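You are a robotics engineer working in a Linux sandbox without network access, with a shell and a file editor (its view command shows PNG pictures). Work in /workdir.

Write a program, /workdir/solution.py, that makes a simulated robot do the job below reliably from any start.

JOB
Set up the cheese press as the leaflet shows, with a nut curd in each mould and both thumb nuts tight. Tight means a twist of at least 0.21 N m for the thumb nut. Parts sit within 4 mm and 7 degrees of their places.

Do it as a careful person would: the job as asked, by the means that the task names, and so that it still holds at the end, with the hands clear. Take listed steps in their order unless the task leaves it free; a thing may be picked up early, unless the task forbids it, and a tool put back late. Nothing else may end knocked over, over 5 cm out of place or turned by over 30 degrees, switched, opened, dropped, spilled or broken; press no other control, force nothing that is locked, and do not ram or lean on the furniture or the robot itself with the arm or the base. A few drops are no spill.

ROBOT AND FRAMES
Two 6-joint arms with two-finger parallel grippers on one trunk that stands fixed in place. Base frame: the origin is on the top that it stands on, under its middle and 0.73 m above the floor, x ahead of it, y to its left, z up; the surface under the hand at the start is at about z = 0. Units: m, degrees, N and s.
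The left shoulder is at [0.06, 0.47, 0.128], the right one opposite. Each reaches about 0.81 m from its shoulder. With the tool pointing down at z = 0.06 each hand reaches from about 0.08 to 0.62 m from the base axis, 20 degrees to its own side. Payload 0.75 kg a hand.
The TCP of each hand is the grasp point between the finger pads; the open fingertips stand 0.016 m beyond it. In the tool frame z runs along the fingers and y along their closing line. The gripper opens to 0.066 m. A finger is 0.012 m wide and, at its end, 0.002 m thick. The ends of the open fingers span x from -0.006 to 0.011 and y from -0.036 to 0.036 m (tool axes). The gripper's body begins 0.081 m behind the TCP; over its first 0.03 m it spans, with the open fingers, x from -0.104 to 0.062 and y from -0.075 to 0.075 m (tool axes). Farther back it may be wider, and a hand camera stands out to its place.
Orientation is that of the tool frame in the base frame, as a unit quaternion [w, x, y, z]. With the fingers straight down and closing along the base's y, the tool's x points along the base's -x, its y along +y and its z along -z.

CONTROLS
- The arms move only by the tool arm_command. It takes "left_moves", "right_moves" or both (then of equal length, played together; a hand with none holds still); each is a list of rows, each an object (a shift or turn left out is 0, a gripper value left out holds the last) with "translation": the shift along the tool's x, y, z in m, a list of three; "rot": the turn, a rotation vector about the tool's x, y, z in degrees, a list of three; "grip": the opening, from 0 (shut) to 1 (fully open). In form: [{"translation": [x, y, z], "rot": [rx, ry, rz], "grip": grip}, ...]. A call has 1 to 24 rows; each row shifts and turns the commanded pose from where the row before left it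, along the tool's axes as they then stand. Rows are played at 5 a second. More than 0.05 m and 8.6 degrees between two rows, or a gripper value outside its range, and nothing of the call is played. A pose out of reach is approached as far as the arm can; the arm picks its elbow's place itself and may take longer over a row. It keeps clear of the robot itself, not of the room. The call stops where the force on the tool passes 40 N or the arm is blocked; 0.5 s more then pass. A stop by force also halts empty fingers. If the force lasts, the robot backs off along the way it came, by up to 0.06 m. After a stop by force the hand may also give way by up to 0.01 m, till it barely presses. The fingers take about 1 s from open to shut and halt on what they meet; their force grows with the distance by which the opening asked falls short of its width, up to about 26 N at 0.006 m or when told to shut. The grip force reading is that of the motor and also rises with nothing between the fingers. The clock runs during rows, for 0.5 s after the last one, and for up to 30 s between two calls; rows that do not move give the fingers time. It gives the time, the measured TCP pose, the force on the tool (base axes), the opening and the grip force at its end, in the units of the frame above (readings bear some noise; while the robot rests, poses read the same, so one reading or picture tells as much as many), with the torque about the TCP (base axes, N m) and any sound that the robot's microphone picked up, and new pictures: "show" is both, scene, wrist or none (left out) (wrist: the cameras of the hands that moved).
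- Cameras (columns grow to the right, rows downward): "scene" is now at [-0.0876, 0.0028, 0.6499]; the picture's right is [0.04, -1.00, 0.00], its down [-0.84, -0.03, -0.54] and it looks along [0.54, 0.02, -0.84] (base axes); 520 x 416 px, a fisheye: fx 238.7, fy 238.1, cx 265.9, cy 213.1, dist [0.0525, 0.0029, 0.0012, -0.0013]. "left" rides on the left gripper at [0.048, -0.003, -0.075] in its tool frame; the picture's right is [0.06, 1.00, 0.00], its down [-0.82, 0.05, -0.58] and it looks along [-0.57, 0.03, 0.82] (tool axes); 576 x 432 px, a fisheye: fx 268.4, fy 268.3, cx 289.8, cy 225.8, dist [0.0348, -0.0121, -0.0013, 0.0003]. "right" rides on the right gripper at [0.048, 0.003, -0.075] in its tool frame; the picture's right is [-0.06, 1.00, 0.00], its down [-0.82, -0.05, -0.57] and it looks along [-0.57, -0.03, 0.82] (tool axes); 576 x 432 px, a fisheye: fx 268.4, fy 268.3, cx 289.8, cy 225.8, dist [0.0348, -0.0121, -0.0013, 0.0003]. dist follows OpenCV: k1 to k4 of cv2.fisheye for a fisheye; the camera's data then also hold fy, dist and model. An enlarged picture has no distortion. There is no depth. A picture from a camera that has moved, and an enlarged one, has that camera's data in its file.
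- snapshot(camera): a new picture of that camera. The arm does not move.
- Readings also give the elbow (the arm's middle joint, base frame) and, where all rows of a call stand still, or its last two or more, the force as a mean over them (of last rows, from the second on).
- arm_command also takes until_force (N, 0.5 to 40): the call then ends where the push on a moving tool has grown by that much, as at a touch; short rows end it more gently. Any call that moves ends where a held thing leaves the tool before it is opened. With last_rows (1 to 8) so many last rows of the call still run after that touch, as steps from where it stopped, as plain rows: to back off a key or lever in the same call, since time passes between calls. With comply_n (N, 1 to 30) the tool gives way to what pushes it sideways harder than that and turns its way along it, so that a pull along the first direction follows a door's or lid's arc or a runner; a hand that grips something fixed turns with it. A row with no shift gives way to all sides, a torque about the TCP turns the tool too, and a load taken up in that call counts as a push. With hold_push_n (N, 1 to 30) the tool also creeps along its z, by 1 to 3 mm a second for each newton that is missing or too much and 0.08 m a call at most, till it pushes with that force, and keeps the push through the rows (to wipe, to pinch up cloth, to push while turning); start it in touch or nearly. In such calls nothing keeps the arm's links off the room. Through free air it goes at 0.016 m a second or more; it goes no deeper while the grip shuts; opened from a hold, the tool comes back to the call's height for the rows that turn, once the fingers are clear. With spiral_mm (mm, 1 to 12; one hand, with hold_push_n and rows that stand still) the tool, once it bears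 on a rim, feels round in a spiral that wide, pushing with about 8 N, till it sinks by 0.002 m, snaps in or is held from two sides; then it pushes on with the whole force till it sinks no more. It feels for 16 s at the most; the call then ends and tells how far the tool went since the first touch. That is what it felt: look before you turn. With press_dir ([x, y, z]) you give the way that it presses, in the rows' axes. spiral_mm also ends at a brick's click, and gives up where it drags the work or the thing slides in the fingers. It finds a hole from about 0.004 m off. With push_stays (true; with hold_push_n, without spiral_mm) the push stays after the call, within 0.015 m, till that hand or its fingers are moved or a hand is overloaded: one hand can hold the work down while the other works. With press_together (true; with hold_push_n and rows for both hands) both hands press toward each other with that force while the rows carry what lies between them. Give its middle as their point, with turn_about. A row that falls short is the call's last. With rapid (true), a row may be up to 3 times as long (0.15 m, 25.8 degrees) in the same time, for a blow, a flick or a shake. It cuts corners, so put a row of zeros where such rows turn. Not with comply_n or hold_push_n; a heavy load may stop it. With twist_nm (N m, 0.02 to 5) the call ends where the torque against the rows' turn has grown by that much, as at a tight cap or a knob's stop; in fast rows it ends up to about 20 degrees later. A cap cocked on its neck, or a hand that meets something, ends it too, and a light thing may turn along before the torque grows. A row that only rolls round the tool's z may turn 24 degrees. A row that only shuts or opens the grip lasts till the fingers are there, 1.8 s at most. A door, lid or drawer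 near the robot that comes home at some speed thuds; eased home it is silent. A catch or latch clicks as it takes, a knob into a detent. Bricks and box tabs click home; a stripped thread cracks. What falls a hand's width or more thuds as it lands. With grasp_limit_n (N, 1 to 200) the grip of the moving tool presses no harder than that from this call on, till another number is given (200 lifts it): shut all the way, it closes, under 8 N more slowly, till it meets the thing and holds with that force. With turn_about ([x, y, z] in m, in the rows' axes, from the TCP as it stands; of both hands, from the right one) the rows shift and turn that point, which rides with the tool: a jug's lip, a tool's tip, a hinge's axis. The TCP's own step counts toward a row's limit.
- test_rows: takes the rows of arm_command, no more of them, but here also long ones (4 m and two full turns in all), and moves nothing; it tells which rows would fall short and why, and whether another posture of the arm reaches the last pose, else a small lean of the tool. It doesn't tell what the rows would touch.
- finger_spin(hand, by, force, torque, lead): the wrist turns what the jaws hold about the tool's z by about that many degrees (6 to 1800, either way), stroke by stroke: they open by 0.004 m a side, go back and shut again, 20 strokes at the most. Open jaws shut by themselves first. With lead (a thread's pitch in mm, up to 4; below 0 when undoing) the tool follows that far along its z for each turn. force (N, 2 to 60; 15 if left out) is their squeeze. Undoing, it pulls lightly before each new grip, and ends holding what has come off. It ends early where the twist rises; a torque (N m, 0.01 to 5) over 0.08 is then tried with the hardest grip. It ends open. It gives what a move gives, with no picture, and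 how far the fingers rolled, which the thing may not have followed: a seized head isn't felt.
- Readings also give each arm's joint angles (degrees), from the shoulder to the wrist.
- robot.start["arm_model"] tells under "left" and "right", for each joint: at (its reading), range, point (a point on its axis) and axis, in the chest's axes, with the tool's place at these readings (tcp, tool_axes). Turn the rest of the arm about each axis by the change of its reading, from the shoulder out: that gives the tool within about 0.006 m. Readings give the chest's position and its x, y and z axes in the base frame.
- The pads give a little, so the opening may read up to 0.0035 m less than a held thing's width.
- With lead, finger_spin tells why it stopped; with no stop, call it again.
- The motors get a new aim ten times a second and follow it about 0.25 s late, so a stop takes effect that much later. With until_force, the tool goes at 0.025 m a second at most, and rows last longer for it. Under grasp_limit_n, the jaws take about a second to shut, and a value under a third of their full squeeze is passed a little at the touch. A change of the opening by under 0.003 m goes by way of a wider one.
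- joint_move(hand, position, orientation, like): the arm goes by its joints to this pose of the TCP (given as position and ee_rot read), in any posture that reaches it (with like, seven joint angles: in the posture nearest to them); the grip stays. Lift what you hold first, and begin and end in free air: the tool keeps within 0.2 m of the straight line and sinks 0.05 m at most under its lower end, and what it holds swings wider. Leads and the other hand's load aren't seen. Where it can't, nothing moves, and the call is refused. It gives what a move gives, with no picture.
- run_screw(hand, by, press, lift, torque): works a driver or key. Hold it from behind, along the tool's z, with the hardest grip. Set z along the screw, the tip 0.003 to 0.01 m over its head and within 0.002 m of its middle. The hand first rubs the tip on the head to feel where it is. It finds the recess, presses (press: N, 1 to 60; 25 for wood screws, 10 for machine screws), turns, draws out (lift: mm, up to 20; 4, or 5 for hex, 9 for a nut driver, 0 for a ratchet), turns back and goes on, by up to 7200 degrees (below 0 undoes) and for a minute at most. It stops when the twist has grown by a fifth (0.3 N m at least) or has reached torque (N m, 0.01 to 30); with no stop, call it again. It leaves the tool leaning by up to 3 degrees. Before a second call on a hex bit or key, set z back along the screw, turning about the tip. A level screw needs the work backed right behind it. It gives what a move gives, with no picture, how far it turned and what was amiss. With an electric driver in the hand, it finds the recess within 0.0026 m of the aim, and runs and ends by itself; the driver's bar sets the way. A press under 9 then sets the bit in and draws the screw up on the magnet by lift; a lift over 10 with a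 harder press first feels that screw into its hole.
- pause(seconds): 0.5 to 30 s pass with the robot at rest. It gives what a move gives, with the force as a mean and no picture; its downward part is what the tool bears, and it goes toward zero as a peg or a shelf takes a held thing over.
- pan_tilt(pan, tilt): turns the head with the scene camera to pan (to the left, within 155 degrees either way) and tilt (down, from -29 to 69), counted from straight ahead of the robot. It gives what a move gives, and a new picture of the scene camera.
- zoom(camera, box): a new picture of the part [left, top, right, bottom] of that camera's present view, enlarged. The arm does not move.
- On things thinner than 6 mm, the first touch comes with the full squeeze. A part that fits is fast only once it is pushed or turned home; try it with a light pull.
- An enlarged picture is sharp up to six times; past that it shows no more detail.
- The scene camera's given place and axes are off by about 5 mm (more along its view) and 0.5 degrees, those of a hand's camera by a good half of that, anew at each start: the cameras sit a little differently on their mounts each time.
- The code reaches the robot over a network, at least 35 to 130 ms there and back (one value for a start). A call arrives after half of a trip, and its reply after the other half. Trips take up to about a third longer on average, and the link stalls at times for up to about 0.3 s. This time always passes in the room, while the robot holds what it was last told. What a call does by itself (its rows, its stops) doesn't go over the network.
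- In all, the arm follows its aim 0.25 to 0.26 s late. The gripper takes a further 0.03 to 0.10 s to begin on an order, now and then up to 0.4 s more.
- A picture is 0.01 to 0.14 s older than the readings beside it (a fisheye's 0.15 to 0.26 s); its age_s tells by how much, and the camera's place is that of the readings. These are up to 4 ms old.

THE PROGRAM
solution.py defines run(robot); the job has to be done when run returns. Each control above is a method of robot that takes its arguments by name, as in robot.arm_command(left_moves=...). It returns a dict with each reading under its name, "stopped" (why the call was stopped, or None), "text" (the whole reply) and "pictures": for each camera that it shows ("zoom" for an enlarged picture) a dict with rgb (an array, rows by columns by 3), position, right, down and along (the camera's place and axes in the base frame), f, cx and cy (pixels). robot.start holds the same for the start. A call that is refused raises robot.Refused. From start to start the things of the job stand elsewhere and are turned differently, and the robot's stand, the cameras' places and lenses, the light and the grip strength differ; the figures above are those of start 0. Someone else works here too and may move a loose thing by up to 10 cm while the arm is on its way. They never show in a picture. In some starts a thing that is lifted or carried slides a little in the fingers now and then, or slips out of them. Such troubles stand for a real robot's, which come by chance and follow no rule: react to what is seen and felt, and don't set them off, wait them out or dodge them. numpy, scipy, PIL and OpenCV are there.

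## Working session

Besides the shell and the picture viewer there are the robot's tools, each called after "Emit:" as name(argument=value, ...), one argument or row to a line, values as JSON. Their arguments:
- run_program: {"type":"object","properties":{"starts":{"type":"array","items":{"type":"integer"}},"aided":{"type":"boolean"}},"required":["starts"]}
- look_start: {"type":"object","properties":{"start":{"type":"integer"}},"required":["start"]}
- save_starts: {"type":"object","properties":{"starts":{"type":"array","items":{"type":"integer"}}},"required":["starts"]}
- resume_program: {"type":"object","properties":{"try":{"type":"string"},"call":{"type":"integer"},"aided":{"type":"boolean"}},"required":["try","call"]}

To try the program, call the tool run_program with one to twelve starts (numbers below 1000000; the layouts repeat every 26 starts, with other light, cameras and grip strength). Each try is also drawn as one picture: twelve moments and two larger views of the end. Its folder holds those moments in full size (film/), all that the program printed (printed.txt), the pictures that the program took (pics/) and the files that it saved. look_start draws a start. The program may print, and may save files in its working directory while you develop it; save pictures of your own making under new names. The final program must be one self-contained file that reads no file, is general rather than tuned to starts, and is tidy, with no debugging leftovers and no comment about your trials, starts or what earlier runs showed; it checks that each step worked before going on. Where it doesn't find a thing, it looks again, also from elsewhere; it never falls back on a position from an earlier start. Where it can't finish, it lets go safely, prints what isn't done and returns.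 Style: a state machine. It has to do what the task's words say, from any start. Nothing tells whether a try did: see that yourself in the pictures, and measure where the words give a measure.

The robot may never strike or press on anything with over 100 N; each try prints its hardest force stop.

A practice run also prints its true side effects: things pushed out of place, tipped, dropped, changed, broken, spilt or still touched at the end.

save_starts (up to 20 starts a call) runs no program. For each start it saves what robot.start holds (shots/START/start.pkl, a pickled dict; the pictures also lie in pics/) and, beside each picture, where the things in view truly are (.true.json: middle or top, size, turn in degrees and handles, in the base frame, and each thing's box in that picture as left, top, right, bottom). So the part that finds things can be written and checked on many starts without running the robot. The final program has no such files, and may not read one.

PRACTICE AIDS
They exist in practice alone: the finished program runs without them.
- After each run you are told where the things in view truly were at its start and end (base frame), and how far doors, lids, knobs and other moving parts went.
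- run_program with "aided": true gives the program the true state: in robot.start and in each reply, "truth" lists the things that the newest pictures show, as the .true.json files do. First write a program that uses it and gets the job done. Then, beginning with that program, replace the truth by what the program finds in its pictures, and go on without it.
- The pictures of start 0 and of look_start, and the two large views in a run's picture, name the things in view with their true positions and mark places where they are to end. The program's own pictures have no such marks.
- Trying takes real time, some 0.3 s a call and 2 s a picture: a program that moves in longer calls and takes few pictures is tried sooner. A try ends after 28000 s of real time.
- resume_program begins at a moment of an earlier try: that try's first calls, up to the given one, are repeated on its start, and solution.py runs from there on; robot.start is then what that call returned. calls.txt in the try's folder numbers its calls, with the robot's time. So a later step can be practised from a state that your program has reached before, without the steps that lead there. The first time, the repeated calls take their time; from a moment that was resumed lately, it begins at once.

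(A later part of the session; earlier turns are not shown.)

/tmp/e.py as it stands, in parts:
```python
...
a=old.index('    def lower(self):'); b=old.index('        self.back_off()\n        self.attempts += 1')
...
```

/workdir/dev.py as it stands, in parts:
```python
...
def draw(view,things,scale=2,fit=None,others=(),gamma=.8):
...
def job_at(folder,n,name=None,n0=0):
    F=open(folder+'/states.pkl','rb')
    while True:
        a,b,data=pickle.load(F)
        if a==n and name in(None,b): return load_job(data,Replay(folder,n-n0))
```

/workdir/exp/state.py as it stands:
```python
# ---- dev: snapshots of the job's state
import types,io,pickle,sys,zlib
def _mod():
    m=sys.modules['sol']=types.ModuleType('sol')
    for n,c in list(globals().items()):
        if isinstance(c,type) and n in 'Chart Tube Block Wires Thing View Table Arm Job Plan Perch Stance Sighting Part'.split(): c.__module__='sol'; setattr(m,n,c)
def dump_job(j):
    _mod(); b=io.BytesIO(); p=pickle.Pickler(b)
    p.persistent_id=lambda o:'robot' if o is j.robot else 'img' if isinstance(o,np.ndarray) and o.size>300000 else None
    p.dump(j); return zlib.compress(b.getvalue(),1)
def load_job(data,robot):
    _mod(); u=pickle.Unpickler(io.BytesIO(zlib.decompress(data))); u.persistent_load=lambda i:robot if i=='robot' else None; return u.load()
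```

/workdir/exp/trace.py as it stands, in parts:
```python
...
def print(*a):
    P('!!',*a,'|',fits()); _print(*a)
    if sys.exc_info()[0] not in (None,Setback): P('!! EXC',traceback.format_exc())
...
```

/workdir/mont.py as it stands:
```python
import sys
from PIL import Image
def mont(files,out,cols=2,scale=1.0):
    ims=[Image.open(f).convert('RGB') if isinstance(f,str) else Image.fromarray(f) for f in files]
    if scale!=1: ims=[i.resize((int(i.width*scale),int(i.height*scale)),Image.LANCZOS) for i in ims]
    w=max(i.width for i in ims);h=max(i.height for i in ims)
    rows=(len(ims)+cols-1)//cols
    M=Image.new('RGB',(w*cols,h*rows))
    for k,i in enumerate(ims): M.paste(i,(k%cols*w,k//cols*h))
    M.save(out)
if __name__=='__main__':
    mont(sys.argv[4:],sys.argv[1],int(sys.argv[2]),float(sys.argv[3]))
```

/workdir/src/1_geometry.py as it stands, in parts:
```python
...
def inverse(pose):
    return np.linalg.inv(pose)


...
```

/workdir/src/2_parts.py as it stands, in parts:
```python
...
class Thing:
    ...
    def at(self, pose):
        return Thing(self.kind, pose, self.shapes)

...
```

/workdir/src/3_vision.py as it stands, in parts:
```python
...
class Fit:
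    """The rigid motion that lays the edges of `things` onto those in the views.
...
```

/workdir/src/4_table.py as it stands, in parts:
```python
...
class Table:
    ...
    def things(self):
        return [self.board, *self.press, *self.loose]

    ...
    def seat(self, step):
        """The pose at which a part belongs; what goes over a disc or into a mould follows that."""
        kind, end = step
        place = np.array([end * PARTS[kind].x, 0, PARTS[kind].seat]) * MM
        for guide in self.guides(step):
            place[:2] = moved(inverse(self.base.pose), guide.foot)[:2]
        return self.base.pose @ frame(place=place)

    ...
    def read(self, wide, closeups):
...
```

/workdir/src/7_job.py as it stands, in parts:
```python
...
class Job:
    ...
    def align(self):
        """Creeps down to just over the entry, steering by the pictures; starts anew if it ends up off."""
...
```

```bash
cd /workdir && awk '/== bar/{f=1} /== spring/{f=0} f' runs/050_start212/log.txt | grep -E "meas|end |Setback|==" | sed -E 's/all:[^ ]* //g' | cut -c1-330 | tail -50; cat src/3_vision.py
```

```text
   meas 1188 rel [ 0.8  1.5 57. ] tilt [0.2 0.1] yaw -0.12 miss 1.8 held [26.7 -0.1 17.9] bar:0.94/113[-0.,,0.1,0.,] press:0.77/920[0.3,0.1,-0.2] press:0.57/965[1.,,0.5,-0.3] bar:0.72/676[0.,-0.1,-0.6]
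   meas 1195 rel [-0.5  1.3 70.7] tilt [-0.3 -0.1] yaw 0.36 miss 2.0 held [26.6 -0.1 17.9] bar:0.94/113[-0.,,0.1,-0.,] press:0.77/941[0.3,0.,-0.2] press:0.56/1048[1.,,0.3,-0.4] bar:0.73/629[-0.6,-1.1,-0.,]
   meas 1205 rel [ 1.6 -1.1 57.6] tilt [-0.1  0.4] yaw -0.25 miss 2.3 held [26.6 -0.1 17.9] bar:0.96/113[0.,-0.,-0.] press:0.78/923[0.3,0.,-0.2] press:0.56/976[1.,,0.5,-0.3] bar:0.70/670[0.4,0.8,-0.2]
   meas 1212 rel [-1.7 -0.5 70.3] tilt [0.  0.1] yaw -0.39 miss 2.1 held [26.6 -0.1 17.9] bar:0.95/113[0.,0.,-0.] press:0.77/943[0.3,0.,-0.2] press:0.57/1044[1.,,0.4,-0.4] bar:0.74/628[0.2,-1.1,0.1]
   meas 1222 rel [ 2.2  0.9 56.9] tilt [0.2 0.3] yaw 0.12 miss 2.4 held [26.6 -0.1 17.8] bar:0.96/113[0.,0.1,0.,] press:0.77/919[0.3,0.,-0.2] press:0.57/947[1.,,0.5,-0.3] bar:0.71/674[-0.2,1.1,0.5]
   meas 1229 rel [-0.1  1.3 70.7] tilt [-0.1  0. ] yaw 0.04 miss 1.4 held [26.5 -0.1 17.8] bar:0.94/113[-0.,0.,0.] press:0.77/940[0.3,0.,-0.2] press:0.57/1045[1.1,0.4,-0.5] bar:0.72/631[-0.,-1.7,-0.8]
   meas 1238 rel [-0.1  0.6 57.2] tilt [0.2 0.3] yaw -0.16 miss 0.9 held [26.5 -0.1 17.8] bar:0.95/113[0.,-0.,-0.] press:0.77/922[0.3,0.1,-0.2] press:0.56/964[1.,,0.5,-0.3] bar:0.70/670[-0.1,1.,,0.2]
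   end 1257 rel [-0.  -1.3 72.3] tilt [-0.2  0.3] yaw 0.22 held [26.5 -0.1 17.1] bar:0.95/113[-0.,,0.,,0.3]
   meas 1263 rel [-0.8 -1.6 72.3] tilt [-0.2  0. ] yaw 0.26 miss 2.2 held [26.5 -0.1 17.1] bar:0.94/113[0.,0.,0.] press:0.77/949[0.3,0.,-0.3] press:0.56/1051[1.,,0.3,-0.4] bar:0.75/626[0.3,-0.8,0.,]
   meas 1273 rel [ 1.1 -0.  56.8] tilt [ 0.2 -0.1] yaw 0.13 miss 1.1 held [26.5 -0.1 17.1] bar:0.93/113[-0.,0.,0.] press:0.77/920[0.3,0.1,-0.2] press:0.56/961[1.1,0.6,-0.3] bar:0.71/673[-0.,,0.8,0.2]
   meas 1280 rel [-0.8  0.4 69.5] tilt [-0.2  0.1] yaw 0.11 miss 1.0 held [26.5 -0.1 17.1] bar:0.95/113[0.,0.,-0.] press:0.78/940[0.3,0.1,-0.2] press:0.56/1039[1.,,0.4,-0.4] bar:0.71/629[-0.2,-1.1,-0.3]
   meas 1292 rel [ 2.3 -0.1 57.6] tilt [ 0.3 -0. ] yaw -0.09 miss 2.3 held [26.5 -0.1 17.1] bar:0.95/113[-0.,-0.,0.] press:0.77/923[0.3,0.1,-0.2] press:0.56/960[1.,,0.5,-0.3] bar:0.71/676[-0.1,1.8,0.4]
   meas 1299 rel [-1.1  0.7 67.5] tilt [ 0.1 -0.1] yaw -0.13 miss 1.5 held [26.5 -0.1 17.1] bar:0.94/113[-0.,0.,0.] press:0.77/931[0.3,0.,-0.3] press:0.56/1033[1.,,0.3,-0.4] bar:0.71/635[-0.,-0.1,0.1]
   meas 1308 rel [-0.6  0.  57.2] tilt [ 0.3 -0.2] yaw -0.00 miss 0.6 held [26.5 -0.1 17.1] bar:0.94/113[-0.,-0.,-0.] press:0.77/923[0.3,0.1,-0.2] press:0.57/978[1.,,0.5,-0.3] bar:0.71/672[0.3,-0.7,-1.4]
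   end 1326 rel [-1.2 -0.9 69.5] tilt [0.1 0. ] yaw -0.22 held [26.6 -0.1 16.3] bar:0.94/109[-0.,-0.,,0.3]
   meas 1332 rel [-2.4 -1.  70.1] tilt [-0.1  0.1] yaw -0.29 miss 2.8 held [26.6 -0.1 16.3] bar:0.95/110[0.,0.,0.1] press:0.77/948[0.3,0.,-0.3] press:0.56/1045[1.,,0.4,-0.4] bar:0.71/630[-0.,-1.2,0.7]
   meas 1341 rel [ 1.7  0.2 58.4] tilt [ 0.  -0.2] yaw 0.12 miss 1.8 held [26.6 -0.1 16.2] bar:0.94/110[-0.,0.,0.] press:0.77/923[0.3,0.,-0.3] press:0.56/972[1.,,0.6,-0.2] bar:0.72/668[-0.4,2.2,0.4]
   meas 1348 rel [ 1.2  0.5 69.3] tilt [-0.1  0.2] yaw 0.27 miss 1.5 held [26.6 -0.1 16.2] bar:0.95/109[-0.,-0.,0.] press:0.77/940[0.3,0.,-0.3] press:0.56/1042[1.,,0.3,-0.4] bar:0.71/632[0.1,0.5,0.1]
   meas 1357 rel [ 0.4  0.9 57.1] tilt [ 0.2 -0.1] yaw -0.01 miss 1.0 held [26.6 -0.1 16.2] bar:0.94/109[-0.,-0.,0.] press:0.76/923[0.3,0.,-0.3] press:0.57/964[1.1,0.4,-0.3] bar:0.72/675[0.1,-0.2,-0.2]
   end 1375 rel [-2.1  0.3 72.4] tilt [0. 0.] yaw -0.22 held [26.6 -0.  15.4] bar:0.95/108[-0.,,0.,,0.4]
   meas 1381 rel [-2.6  0.2 72.6] tilt [0.1 0.3] yaw -0.29 miss 2.7 held [26.6 -0.  15.4] bar:0.96/108[-0.,-0.,0.] press:0.78/950[0.2,0.,-0.3] press:0.56/1052[1.,,0.3,-0.3] bar:0.71/627[0.,-0.6,0.2]
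   meas 1392 rel [ 0.6  0.  56.9] tilt [0.2 0.2] yaw -0.13 miss 0.7 held [26.7 -0.  15.3] bar:0.94/108[-0.,-0.,0.] press:0.77/926[0.3,0.,-0.2] press:0.56/961[1.,,0.5,-0.3] bar:0.71/672[0.,0.2,0.1]
!! Setback in lower: the bar does not go down into its place | bar:0.93/106[-0.,,0.1,0.3]
   meas 1426 rel [-1.4 -0.6 29.9] tilt [ 0. -0.] yaw 44.67 miss 1.6 held [26.7  0.2 14.6] bar:0.95/106[-0.,-0.1,0.2]
   meas 1434 rel [-0.4  0.1  1.6] tilt [0.1 0.4] yaw 45.00 miss 0.5 held [26.9  0.2 14.5] bar:0.95/107[-0.2,-0.2,0.1]
   end 1436 rel [-0.6  0.   1.4] tilt [0.1 0.4] yaw 45.00 held [27.1  0.2 14.5] bar:0.94/105[-0.1,-0.1,0.,]
== bar ('bar', 0) right cost 1.7 at [ 344.1 -318.8   10.1] tilt 0 pitch 0 x 28 spot None
   meas 1473 rel [-1.6  0.7 79.8] tilt [0.6 0.1] yaw -0.01 miss 1.8 held [26.9 -0.1 17.6] bar:0.96/114[-0.,-0.3,-0.,] press:0.79/956[-0.,,0.2,0.2] press:0.58/1080[1.,,0.4,-0.5] bar:0.69/620[-1.1,-0.1,-0.9]
   meas 1485 rel [-6.5 -0.  56.9] tilt [ 0.2 -0.2] yaw -0.15 miss 6.5 held [26.7 -0.1 17.6] bar:0.97/114[0.,-0.1,0.,] press:0.78/922[-0.,,0.2,0.2] press:0.57/992[1.1,0.4,-0.5] bar:0.72/663[-0.2,-6.5,-0.2]
   meas 1492 rel [ 5.5 -2.  67.1] tilt [-0.1  0. ] yaw 0.03 miss 5.9 held [26.6 -0.1 17.6] bar:0.97/112[-0.,-0.1,-0.,] press:0.79/946[0.1,0.1,0.1] press:0.77/1060[1.,-1.2,1.5] bar:0.86/630[0.1,7.1,-1.1]
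   meas 1500 rel [-6.9  1.1 56.2] tilt [ 0.2 -0.5] yaw 0.01 miss 7.0 held [26.6 -0.1 17.6] bar:0.97/112[0.,-0.1,-0.,] press:0.78/921[-0.,,0.2,0.2] press:0.57/991[1.1,0.5,-0.4] bar:0.72/669[-0.2,-6.4,1.,]
   meas 1507 rel [-3.2 -1.1 73.1] tilt [-0.5  0.2] yaw 0.20 miss 3.5 held [26.5 -0.1 17.6] bar:0.98/112[-0.,-0.1,-0.,] press:0.78/952[0.,0.1,0.1] press:0.57/1064[1.,,0.4,-0.4] bar:0.74/619[0.1,-1.,-0.2]
   meas 1517 rel [ 8.  -0.1 58.1] tilt [-0.  0.] yaw -0.10 miss 8.0 held [26.5 -0.1 17.6] bar:0.97/112[0.,0.,0.] press:0.78/922[0.,0.1,0.,] press:0.79/1006[1.,-1.5,1.4] bar:0.83/666[0.2,7.7,-0.1]
   meas 1524 rel [-0.  -0.7 71.7] tilt [-0.2  0. ] yaw -0.19 miss 1.0 held [26.5 -0.1 17.6] bar:0.94/112[-0.,0.,-0.] press:0.79/950[-0.,,0.1,0.2] press:0.78/1078[1.,-1.1,1.6] bar:0.85/622[0.2,-0.1,-0.2]
   meas 1534 rel [-6.7  0.4 59.2] tilt [-0.2  0.1] yaw 0.16 miss 6.8 held [26.5 -0.1 17.6] bar:0.98/113[-0.,0.,0.] press:0.78/924[-0.,,0.2,0.2] press:0.57/1018[1.,,0.1,-0.5] bar:0.74/651[-0.7,-6.5,0.8]
   meas 1541 rel [-0.6  0.2 70.6] tilt [0.1 0.2] yaw 0.35 miss 1.0 held [26.6 -0.1 17.7] bar:0.97/113[-0.,,0.1,-0.,] press:0.77/945[0.,0.1,0.1] press:0.58/1052[1.,,0.4,-0.4] bar:0.72/633[0.1,-0.5,-0.2]
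   meas 1550 rel [-0.1  0.1 56.9] tilt [0.2 0.1] yaw -0.07 miss 0.2 held [26.6 -0.1 17.6] bar:0.97/112[0.,0.,0.] press:0.77/921[0.1,0.2,-0.,] press:0.57/979[1.1,0.4,-0.3] bar:0.71/673[-0.,-0.1,0.1]
   end 1568 rel [ 0.5  0.3 71. ] tilt [-0.3  0.2] yaw -0.10 held [26.4 -0.1 17.8] bar:0.97/112[-0.,-0.1,0.3]
   meas 1574 rel [-0.2  0.4 70.8] tilt [-0.2 -0. ] yaw 0.03 miss 0.4 held [26.4 -0.1 17.7] bar:0.98/112[0.,-0.,,0.1] press:0.78/948[-0.,,0.2,0.1] press:0.57/1053[1.,,0.4,-0.5] bar:0.72/629[0.1,-0.6,-0.2]
   meas 1584 rel [ 1.2 -0.8 58.1] tilt [0.2 0.3] yaw 0.00 miss 1.5 held [26.4 -0.1 17.7] bar:0.97/113[-0.,,0.1,0.,] press:0.78/925[0.,0.1,0.,] press:0.57/988[1.,,0.5,-0.3] bar:0.72/669[-0.1,1.,,0.2]
   meas 1591 rel [-0.2  1.1 70.7] tilt [-0.  -0.1] yaw 0.10 miss 1.3 held [26.4 -0.1 17.7] bar:0.98/113[0.,-0.,-0.] press:0.78/944[0.,0.2,0.1] press:0.57/1052[1.,,0.5,-0.5] bar:0.73/631[0.1,-0.9,-0.2]
   meas 1601 rel [ 7.4 -0.7 56.6] tilt [0.1 0.3] yaw -0.10 miss 7.4 held [26.5 -0.1 17.7] bar:0.97/113[-0.,0.,0.] press:0.78/925[0.,0.2,0.1] press:0.79/993[1.,-1.6,1.4] bar:0.83/673[0.4,8.1,-0.4]
   meas 1608 rel [-0.   0.6 71.2] tilt [-1.1 -0.1] yaw 0.54 miss 1.6 held [26.4 -0.1 17.7] bar:0.97/112[0.,-0.,0.] press:0.78/948[-0.1,0.2,0.2] press:0.57/1059[1.,,0.5,-0.4] bar:0.71/622[-0.6,-0.7,0.6]
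   meas 1618 rel [-5.8  0.1 57.4] tilt [0.8 0. ] yaw -0.54 miss 5.9 held [26.4 -0.1 17.6] bar:0.97/112[0.,-0.,0.] press:0.78/925[-0.,,0.2,0.1] press:0.57/992[1.,,0.3,-0.4] bar:0.73/661[0.1,-5.7,-0.2]
   meas 1625 rel [-1.4 -1.3 70.8] tilt [ 0. -0.] yaw -0.34 miss 2.4 held [26.4 -0.1 17.7] bar:0.98/112[-0.,-0.,-0.] press:0.79/952[-0.,,0.2,0.1] press:0.57/1049[1.,,0.5,-0.4] bar:0.74/628[0.2,-1.2,-0.,]
   meas 1634 rel [ 0.4  1.1 57.7] tilt [ 0.3 -0.2] yaw -0.03 miss 1.2 held [26.3 -0.1 17.6] bar:0.97/112[0.,-0.,0.] press:0.77/921[0.1,0.2,-0.,] press:0.57/986[1.,,0.5,-0.4] bar:0.73/672[-0.2,0.7,0.2]
   end 1653 rel [ 0.9  0.8 70.5] tilt [-0.2 -0.2] yaw 0.37 held [26.2 -0.1 17.8] bar:0.97/114[-0.,-0.1,0.3]
   meas 1659 rel [ 7.7  0.2 70.1] tilt [-0.2  0.1] yaw 0.28 miss 7.7 held [26.2 -0.1 17.7] bar:0.98/115[0.,0.,0.1] press:0.78/947[0.,0.2,0.2] press:0.78/1070[1.,-1.4,1.4] bar:0.83/630[0.5,6.8,-0.6]
   meas 1669 rel [-0.2  0.5 57. ] tilt [-0. -0.] yaw 0.10 miss 0.6 held [26.2 -0.1 17.6] bar:0.97/115[0.,-0.,0.] press:0.78/923[-0.1,0.2,0.2] press:0.79/1023[1.,-1.7,1.3] bar:0.84/655[-0.3,-0.,-0.3]
   end 1686 rel [-0.3  1.1 -0.7] tilt [-0.1  0.5] yaw -0.14 held [26.4 -0.1 17.8] bar:0.93/107[0.,,0.2,-0.2]
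# ---------------------------------------------------------------- pictures

# Colours as logarithms of brightness, of red over green and of green over blue, counted from the
# board's, with the things that show them.
PALETTE = [("board", 0, 0, 0), ("board", -0.7, 0.02, 0), ("table", 0.36, 0.28, 0.08), ("table", -0.4, 0.32, 0.11),
           ("cloth mould", 0.2, 0.2, 0.03), ("cloth", -0.3, 0.75, -0.02), ("cloth", 0.1, 0.42, -0.04),
           ("base leaflet mould spring nut", 0.35, 0.17, -0.07), ("base leaflet mould spring nut", -0.7, 0.16, -0.1),
           ("disc", 0, -0.29, -0.47), ("curd", 0.7, 0.22, 0.15), ("curd", 0.1, 0.29, 0.28),
           ("follower", -0.12, 0.47, 0.29), ("bar", -0.55, 0.5, 0.1)]


def tones(rgb):
    return np.log(rgb + 12) @ np.float32([(1 / 3, 1, 0), (1 / 3, -1, 1), (1 / 3, 0, -1)])


def nearest_colours(rgb, green):
    """The numbers of the palette's colours, given the board's tones in that camera."""
    weights = np.float32([0.1, 1, 1])
    palette = np.float32([entry[1:] for entry in PALETTE]) * weights
    return ((tones(rgb) - green) * weights @ palette.T - (palette ** 2).sum(1) / 2).argmax(-1)


def coloured_like(kind, numbers):
    return np.array([kind in entry[0] for entry in PALETTE])[numbers]


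class View:
    """A picture with the lens and the pose of its camera.

    `green` holds the board's tones in that camera, and `usable` masks the pixels to trust.
    """

    def __init__(self, picture, camera=None, green=None):
        self.camera, self.image, self.green = camera, np.float32(picture["rgb"]), green
        axes = np.array([picture["right"], picture["down"], picture["along"]]).T
        self.pose = self.given = frame(Rotation.from_matrix(axes).as_matrix(), picture["position"])
        self.focal = np.array([picture["f"], picture.get("fy", picture["f"])])
        self.centre = np.array([picture["cx"], picture["cy"]])
        self.size = np.array(self.image.shape[1::-1])
        self.usable = np.ones(self.image.shape[:2], np.uint8)
        self.angles = np.radians(np.linspace(0, 85, 851))
        self.radii = np.tan(self.angles)
        if picture.get("model") == "fisheye":
            self.radii = self.angles * np.polyval([*picture["dist"][::-1], 1], self.angles ** 2)
            rows, columns = np.indices(self.usable.shape)
            self.usable[np.hypot(columns - self.centre[0], rows - self.centre[1]) > 0.48 * self.size[0]] = 0

    @property
    def eye(self):
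        return self.pose[:3, 3]

    def project(self, points):
        local = moved(inverse(self.pose), points)
        radius = np.interp(np.arctan2(norm(local[..., :2]), local[..., 2]), self.angles, self.radii)
        return self.centre + self.focal * unit(local[..., :2]) * radius[..., None]

    def rays(self, pixels):
        flat = (np.asarray(pixels) - self.centre) / self.focal
        angle = np.interp(norm(flat), self.radii, self.angles)[..., None]
        return np.concatenate([unit(flat) * np.sin(angle), np.cos(angle)], -1) @ self.pose[:3, :3].T

    def shows(self, pixels):
        inside = np.all((pixels > 2) & (pixels < self.size - 3), axis=-1)
        index = np.int32(np.clip(pixels + 0.5, 0, self.size - 1))
        return inside & (self.usable[index[..., 1], index[..., 0]] > 0)

    def sees(self, points, things):
        return self.shows(self.project(points)) & ~np.any([thing.blocks(self.eye, points) for thing in things], axis=0)

    def zoom(self, robot, pixel):
        """A new picture round a pixel, six times enlarged, from this view's camera as it stands."""
        half = self.size[0] // 12 + 1
        middle = np.int32(np.clip(pixel, half, self.size - half))
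        box = [*(middle - half).tolist(), *(middle + half).tolist()]
        view = View(robot.zoom(camera=self.camera, box=box)["pictures"]["zoom"], green=self.green)
        view.pose = self.pose @ inverse(self.given) @ view.given
        return view

    def colours(self, pixels, blur=0):
        image = cv2.GaussianBlur(self.image, (0, 0), blur) if blur else self.image
        return cv2.remap(image, np.float32(pixels), None, cv2.INTER_LINEAR, borderMode=cv2.BORDER_REPLICATE)


class Chart:
    """The table as seen from one place, cell by cell: its colours, and the cells that no known thing explains."""

    CELL = 1.5 * MM
    POINTS = np.mgrid[-0.09:0.69:CELL, -0.72:0.72:CELL, BOARD_TOP:1].transpose(1, 2, 3, 0)[:, :, 0]

    def __init__(self, wide, closeups=()):
        self.views, self.eye = list(closeups) or [wide], wide.eye
        rgb, sharp = np.zeros((2, *self.POINTS.shape), np.float32)
        self.open = np.zeros(rgb.shape[:2], bool)
        for view in [wide, *closeups]:
            coarse = np.float32(view.project(self.POINTS[::4, ::4] + 1.5 * self.CELL * (X + Y)))
            pixels = cv2.resize(coarse, None, fx=4, fy=4)[:len(rgb), :rgb.shape[1]]
            shown = cv2.remap(view.usable, pixels, None, cv2.INTER_NEAREST) > 0
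            rgb[shown], sharp[shown] = view.colours(pixels, blur=1.2)[shown], view.colours(pixels)[shown]
            self.open |= shown
        if wide.green is None:
            hues = tones(rgb[self.open][::7])
            for view in [wide, *closeups]:
                view.green = np.median(hues[np.abs(hues[:, 1] - np.percentile(hues[:, 1], 10)) < 0.05], axis=0)
        self.numbers, self.tones = nearest_colours(rgb, wide.green), tones(rgb)
        self.roughness = cv2.GaussianBlur(np.abs(tones(sharp) - self.tones)[..., 0], (0, 0), 2)
        self.shown = self.open.copy()

    def reopened(self, earlier):
        """This chart, in which nothing explains what has changed since an earlier one from the same place."""
        chart = copy.copy(self)
        if earlier and norm(earlier.eye - self.eye) < 2 * MM:
            changed = self.shown & earlier.shown & (norm((self.tones - earlier.tones) * [1, 2, 2]) > 0.2)
            chart.open = self.open | ndimage.binary_closing(ndimage.binary_opening(changed), iterations=3)
        return chart

    def cells(self, points):
        rays = points - self.eye
        spots = self.eye + rays * (BOARD_TOP - self.eye[2]) / np.minimum(rays[..., 2:], -MM)
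        return np.int32(np.round((spots - self.POINTS[0, 0])[..., :2] / self.CELL))

    def window(self, low, high):
        return tuple(slice(*np.clip((a, b), 0, size)) for a, b, size in zip(low, high, self.open.shape))

    def outline(self, thing):
        """A window of cells round a thing, and those in it that the thing covers."""
        cells = self.cells(thing.skin())
        window = self.window(cells.min(0) - 12, cells.max(0) + 12)
        behind = self.eye + 1.3 * (self.POINTS[window] - self.eye)
        return window, thing.blocks(self.eye, behind.reshape(-1, 3)).reshape(behind.shape[:2])

    def explain(self, thing):
        window, covered = self.outline(thing)
        if covered.any():
            self.open[window] &= ~ndimage.binary_dilation(covered)

    def hides(self, thing):
        window, covered = self.outline(thing)
        return (covered & self.open[window]).sum() <= 0.6 * covered.sum()

    def matches(self, thing, reach, count=1):
        """The places within reach where a thing's colour fills its outline and ends there, as score and thing."""
        window, covered = self.outline(thing)
        if not covered.any():
            return [(0.0, thing)]
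        low, high = np.array([(s.start, s.stop) for s in window]).T
        steps = int(reach / self.CELL)
        around = self.window(low - steps, high + steps)
        known = np.float32(self.open[around])
        alike = coloured = known * coloured_like(thing.kind, self.numbers[around])
        if thing.kind == "spring":
            alike = (0.3 * known + 0.7 * coloured) * ramp(self.roughness[around], 0.02, 0.05)

        def share(marked, cells):
            hits, seen = (cv2.matchTemplate(image, np.float32(cells), cv2.TM_CCORR) for image in (marked, known))
            return hits / np.maximum(0.8 * seen + 0.2 * cells.sum(), 1)

        scores = share(alike, covered) - share(coloured, ndimage.binary_dilation(covered, iterations=3) & ~covered)
        found = []
        for _ in range(count):
            peak = np.unravel_index(scores.argmax(), scores.shape)
            shift = (np.add(peak, [s.start for s in around]) - low) * self.CELL
            shift *= (self.eye[2] - thing.middle[2]) / (self.eye[2] - BOARD_TOP) if thing.kind in PARTS else 1
            found.append((float(scores[peak]), thing.at(shifted(thing.pose, np.r_[shift, 0]))))
            cv2.circle(scores, (int(peak[1]), int(peak[0])), int(np.sqrt(covered.sum())), -1.0, -1)
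        return found


def colour_match(views, part, others):
    """The share of a part that shows its colour, as far as it is in sight."""
    points, others = part.core(), [other for other in others if other is not part]
    samples = [view.colours(view.project(points)[None])[0, view.sees(points, others)] for view in views]
    numbers = np.hstack([nearest_colours(rgb, view.green) for rgb, view in zip(samples, views)])
    return (coloured_like(part.kind, numbers).sum() + 1) / (len(numbers) + 2)


def coil_match(views, spring, others):
    """How well the stripes in the pictures run along the coils of a spring, from -1 to 1."""
    rings = np.vstack([(ring(24) * radius + Z * height) * MM for radius in (6.4, 8.4) for height in range(2, 23, 2)])
    points, ahead = moved(spring.pose, rings), moved(spring.pose @ frame(turn(Z)), rings)
    changes = np.zeros((0, 2))
    for view in views:
        pixels = view.project(points)
        along = unit(view.project(ahead) - pixels)
        steps = np.stack([along[:, ::-1] * [1, -1], along], 1)
        change = tones(view.colours(pixels[:, None] + steps)) - tones(view.colours(pixels[:, None] - steps))
        changes = np.vstack([changes, np.abs(change[view.sees(points, [spring, *others]), :, 0])])
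    across, along = changes.sum(0)
    return (across - along) / (across + along + 0.05 * len(changes) + 1)


# ---------------------------------------------------------------- fitting shapes to pictures

class Probes:
    """Points on the visible edges of things, each with the picture's edges found across it."""

    PEAKS = 5

    def __init__(self, view, things, others, pivot, spread, spacing):
        edges = np.vstack([thing.edges(view.eye) for thing in things])
        pixels = view.project(edges[:, :3])
        along = view.project(edges[:, :3] + edges[:, 3:6] / 2) - view.project(edges[:, :3] - edges[:, 3:6] / 2)
        keep = view.shows(pixels)
        keep &= np.diff(np.cumsum(norm(along) * keep) // spacing, prepend=0) > 0
        for thing in [*things, *others]:
            keep[keep] = ~thing.blocks(view.eye, edges[keep, :3])
        edges, pixels, along = edges[keep], pixels[keep], unit(along[keep])
        points = edges[:, :3]
        normals = along[:, ::-1] * [1, -1]
        slope = np.stack([((view.project(points + axis * 1e-4) - pixels) * normals).sum(1) / 1e-4
                          for axis in (X, Y, Z)], 1)
        self.pixels, self.normals = pixels, normals
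        self.slopes = np.hstack([slope, np.radians(np.cross(points - pivot, slope))]) @ spread
        self.offsets = self.strengths = np.zeros((0, self.PEAKS))
        if len(points):
            self.search(view, along)

    def search(self, view, along):
        reach = int(np.clip(3 * np.percentile(norm(self.slopes), 80) + 4, 7, 60))
        steps = np.arange(-reach, reach + 1.0)
        lines = self.pixels[:, None] + steps[:, None] * self.normals[:, None]
        colours = np.mean([view.colours(lines + s * along[:, None]) for s in (-1.5, 0, 1.5)], axis=0)
        mean = ndimage.gaussian_filter1d(colours, 1.0, axis=1)
        change = ndimage.gaussian_filter1d(colours, 0.8, axis=1, order=1)
        shade = (change * unit(mean + 1)).sum(2)
        hue = np.sqrt(np.maximum((change ** 2).sum(2) - shade ** 2, 0))
        contrast = np.hypot(shade, 3 * hue)
        left, middle, right = contrast[:, :-2], contrast[:, 1:-1], contrast[:, 2:]
        sharp = (contrast - 0.7 * ndimage.grey_opening(contrast, size=(1, 7))) / (norm(mean) + 40)
        strength = (sharp ** 2 / (sharp ** 2 + 0.025 ** 2) * view.shows(lines))[:, 1:-1]
        strength *= (middle > left) & (middle >= right)
        offset = steps[1:-1] + 0.5 * (left - right) / np.minimum(left - 2 * middle + right, -1e-6)
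        best = np.argsort(-strength, axis=1)[:, :self.PEAKS]
        self.offsets = np.clip(np.take_along_axis(offset, best, 1), -99, 99)
        self.strengths = np.take_along_axis(strength, best, 1)


def leeway(shift, tilt, axes=np.eye(3)):
    """How far a pose may be off: shifts (mm) along and turns about the given axes."""
    sizes = np.r_[np.ones(3) * shift * MM, np.ones(3) * tilt]
    return np.kron(np.eye(2), axes[:3, :3]) * sizes


def sliding(shift, yaw):
    return leeway([shift, shift, 0.001], [0.001, 0.001, yaw])


class Fit:
    """The rigid motion that lays the edges of `things` onto those in the views.

    `spread` (see leeway) says how far they may be off, turning about `pivot`; `others` may hide
    them. `support` is the share of their edges that was found, `variance` what is left of the spread.
    """

    def __init__(self, views, things, spread, pivot, others=(), starts=40, spacing=5):
        random = np.random.default_rng(0)
        state = np.zeros(6)
        for share, count in ((1, starts), (0.25, starts // 4), (0.05, 1)):
            motion = self.motion_of(spread @ state, pivot)
            placed = [thing.at(motion @ thing.pose) for thing in things]
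            probes = [Probes(v, placed, others, moved(motion, pivot), spread * share, spacing) for v in views]
            slopes, offsets, strengths = (np.vstack([getattr(p, name) for p in probes])
                                          for name in ("slopes", "offsets", "strengths"))
            self.count = len(slopes)
            if self.count < 8:
                self.motion, self.support, self.variance = np.eye(4), 0.0, spread @ spread.T
                return
            trials = random.normal(size=(max(count, 1), 6)) * share
            trials[0] = 0
            step, found, stiffness = self.settle(slopes / share, offsets, strengths, state, trials,
                                                 max(1.5, 0.6 * np.median(norm(slopes))))
            state = state + step
        self.motion = self.motion_of(spread @ state, pivot)
        self.support = float(found.mean())
        self.variance = spread @ np.linalg.inv(stiffness) @ spread.T

    def move_cameras(self, views):
        """Takes the things to be where the map has them, and the cameras to be off."""
        for view in views:
            view.pose = inverse(self.motion) @ view.pose

    @staticmethod
    def motion_of(change, pivot):
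        return shifted(about(turn(change[3:]), pivot), change[:3])

    @staticmethod
    def settle(slopes, offsets, strengths, state, trials, widest):
        """Draws each trial toward the nearest edges, ever more narrowly, and keeps the best."""
        products = (slopes[:, :, None] * slopes[:, None]).reshape(-1, 36)
        for width in [*np.geomspace(widest, 0.7, 8), 0.7, 0.7]:
            gaps = offsets - (trials @ slopes.T)[..., None]
            near = strengths * np.exp(-0.5 * np.minimum((gaps / width) ** 2, 50))
            pull = near / (near.sum(2, keepdims=True) + 0.2) / (2 * width ** 2)
            stiffness = (pull.sum(2) @ products).reshape(-1, 6, 6) + np.eye(6)
            force = (pull * gaps).sum(2) @ slopes - state - trials
            trials = trials + np.linalg.solve(stiffness, force[..., None])[..., 0]
        found = (strengths * np.exp(-0.5 * np.minimum(gaps ** 2, 50))).max(2)
        best = np.argmax(found.sum(1) - ((state + trials) ** 2).sum(1))
        return trials[best], found[best], stiffness[best]


def fitted(views, thing, spread, pivot, others, starts):
    """The fit of one thing, and the thing as fitted. A nut is tried in several turns, for its facets."""
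    guesses = [thing.at(thing.pose @ frame(turn(Z * yaw))) for yaw in range(0, 36, 6 if thing.kind == "nut" else 36)]
    fits = [(Fit(views, [guess], spread, pivot, others, starts), guess) for guess in guesses]
    fit, guess = max(fits, key=lambda pair: pair[0].support)
    return fit, guess.at(fit.motion @ guess.pose)
```

```bash
cd /workdir && cat > exp/x7.py <<'EOF'
exec(open('dev.py').read())
d='runs/'+sys.argv[1]; n0=int(sys.argv[2]); n1=int(sys.argv[3])
j=job_at(d,n0,'align'); a=j.arm; t=j.table; j.robot.stop=n1
last={}
_i=Fit.__init__
def init(s,views,things,*A,**K):
    _i(s,views,things,*A,**K)
    if len(views)==4:
        last.update(views=views,bar=things[0].at(s.motion@things[0].pose))
        print(j.robot.n,'%.2f'%s.support,s.count,(inverse(t.seat(j.plan.step))@last['bar'].pose)[:3,3]*1000,np.sqrt(np.diag(s.variance))*[1000,1000,1000,1,1,1])
Fit.__init__=init
try: j.align()
except KeyboardInterrupt: pass
ims=[draw(v,[last['bar'],*t.press],2) for v in last['views']]
h=min(len(i) for i in ims); w=min(i.shape[1] for i in ims)
print([i.shape for i in ims])
im=np.vstack([np.hstack([i[:h,:w] for i in ims[:2]]),np.hstack([i[:h,:w] for i in ims[2:]])])
cv2.imwrite('v/a.png',cv2.resize(im,None,fx=.7,fy=.7,interpolation=cv2.INTER_AREA)[...,::-1])
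EOF
python3 exp/x7.py 050_start212 395 462
```

```text
401 0.65 606 [-0.21  0.28 82.56] [0.05 0.09 0.06 0.03 0.17 0.03]
413 0.64 673 [ 0.05 -0.69 56.84] [0.04 0.1  0.05 0.03 0.2  0.02]
420 0.71 634 [-0.54 -0.24 69.01] [0.04 0.09 0.05 0.03 0.17 0.03]
429 0.70 654 [-7.    0.04 57.83] [0.04 0.16 0.05 0.02 0.17 0.02]
436 0.72 625 [-1.58  0.21 72.19] [0.04 0.15 0.05 0.02 0.16 0.03]
445 0.70 670 [ 1.85  0.53 58.42] [0.03 0.16 0.05 0.02 0.17 0.02]
452 0.69 632 [ 0.18  0.37 70.25] [0.04 0.15 0.05 0.02 0.17 0.03]
462 0.71 671 [ 0.67 -0.33 57.22] [0.03 0.16 0.05 0.02 0.17 0.02]
[(1040, 1040, 3), (1040, 1040, 3), (1152, 1152, 3), (1152, 1152, 3)]
```

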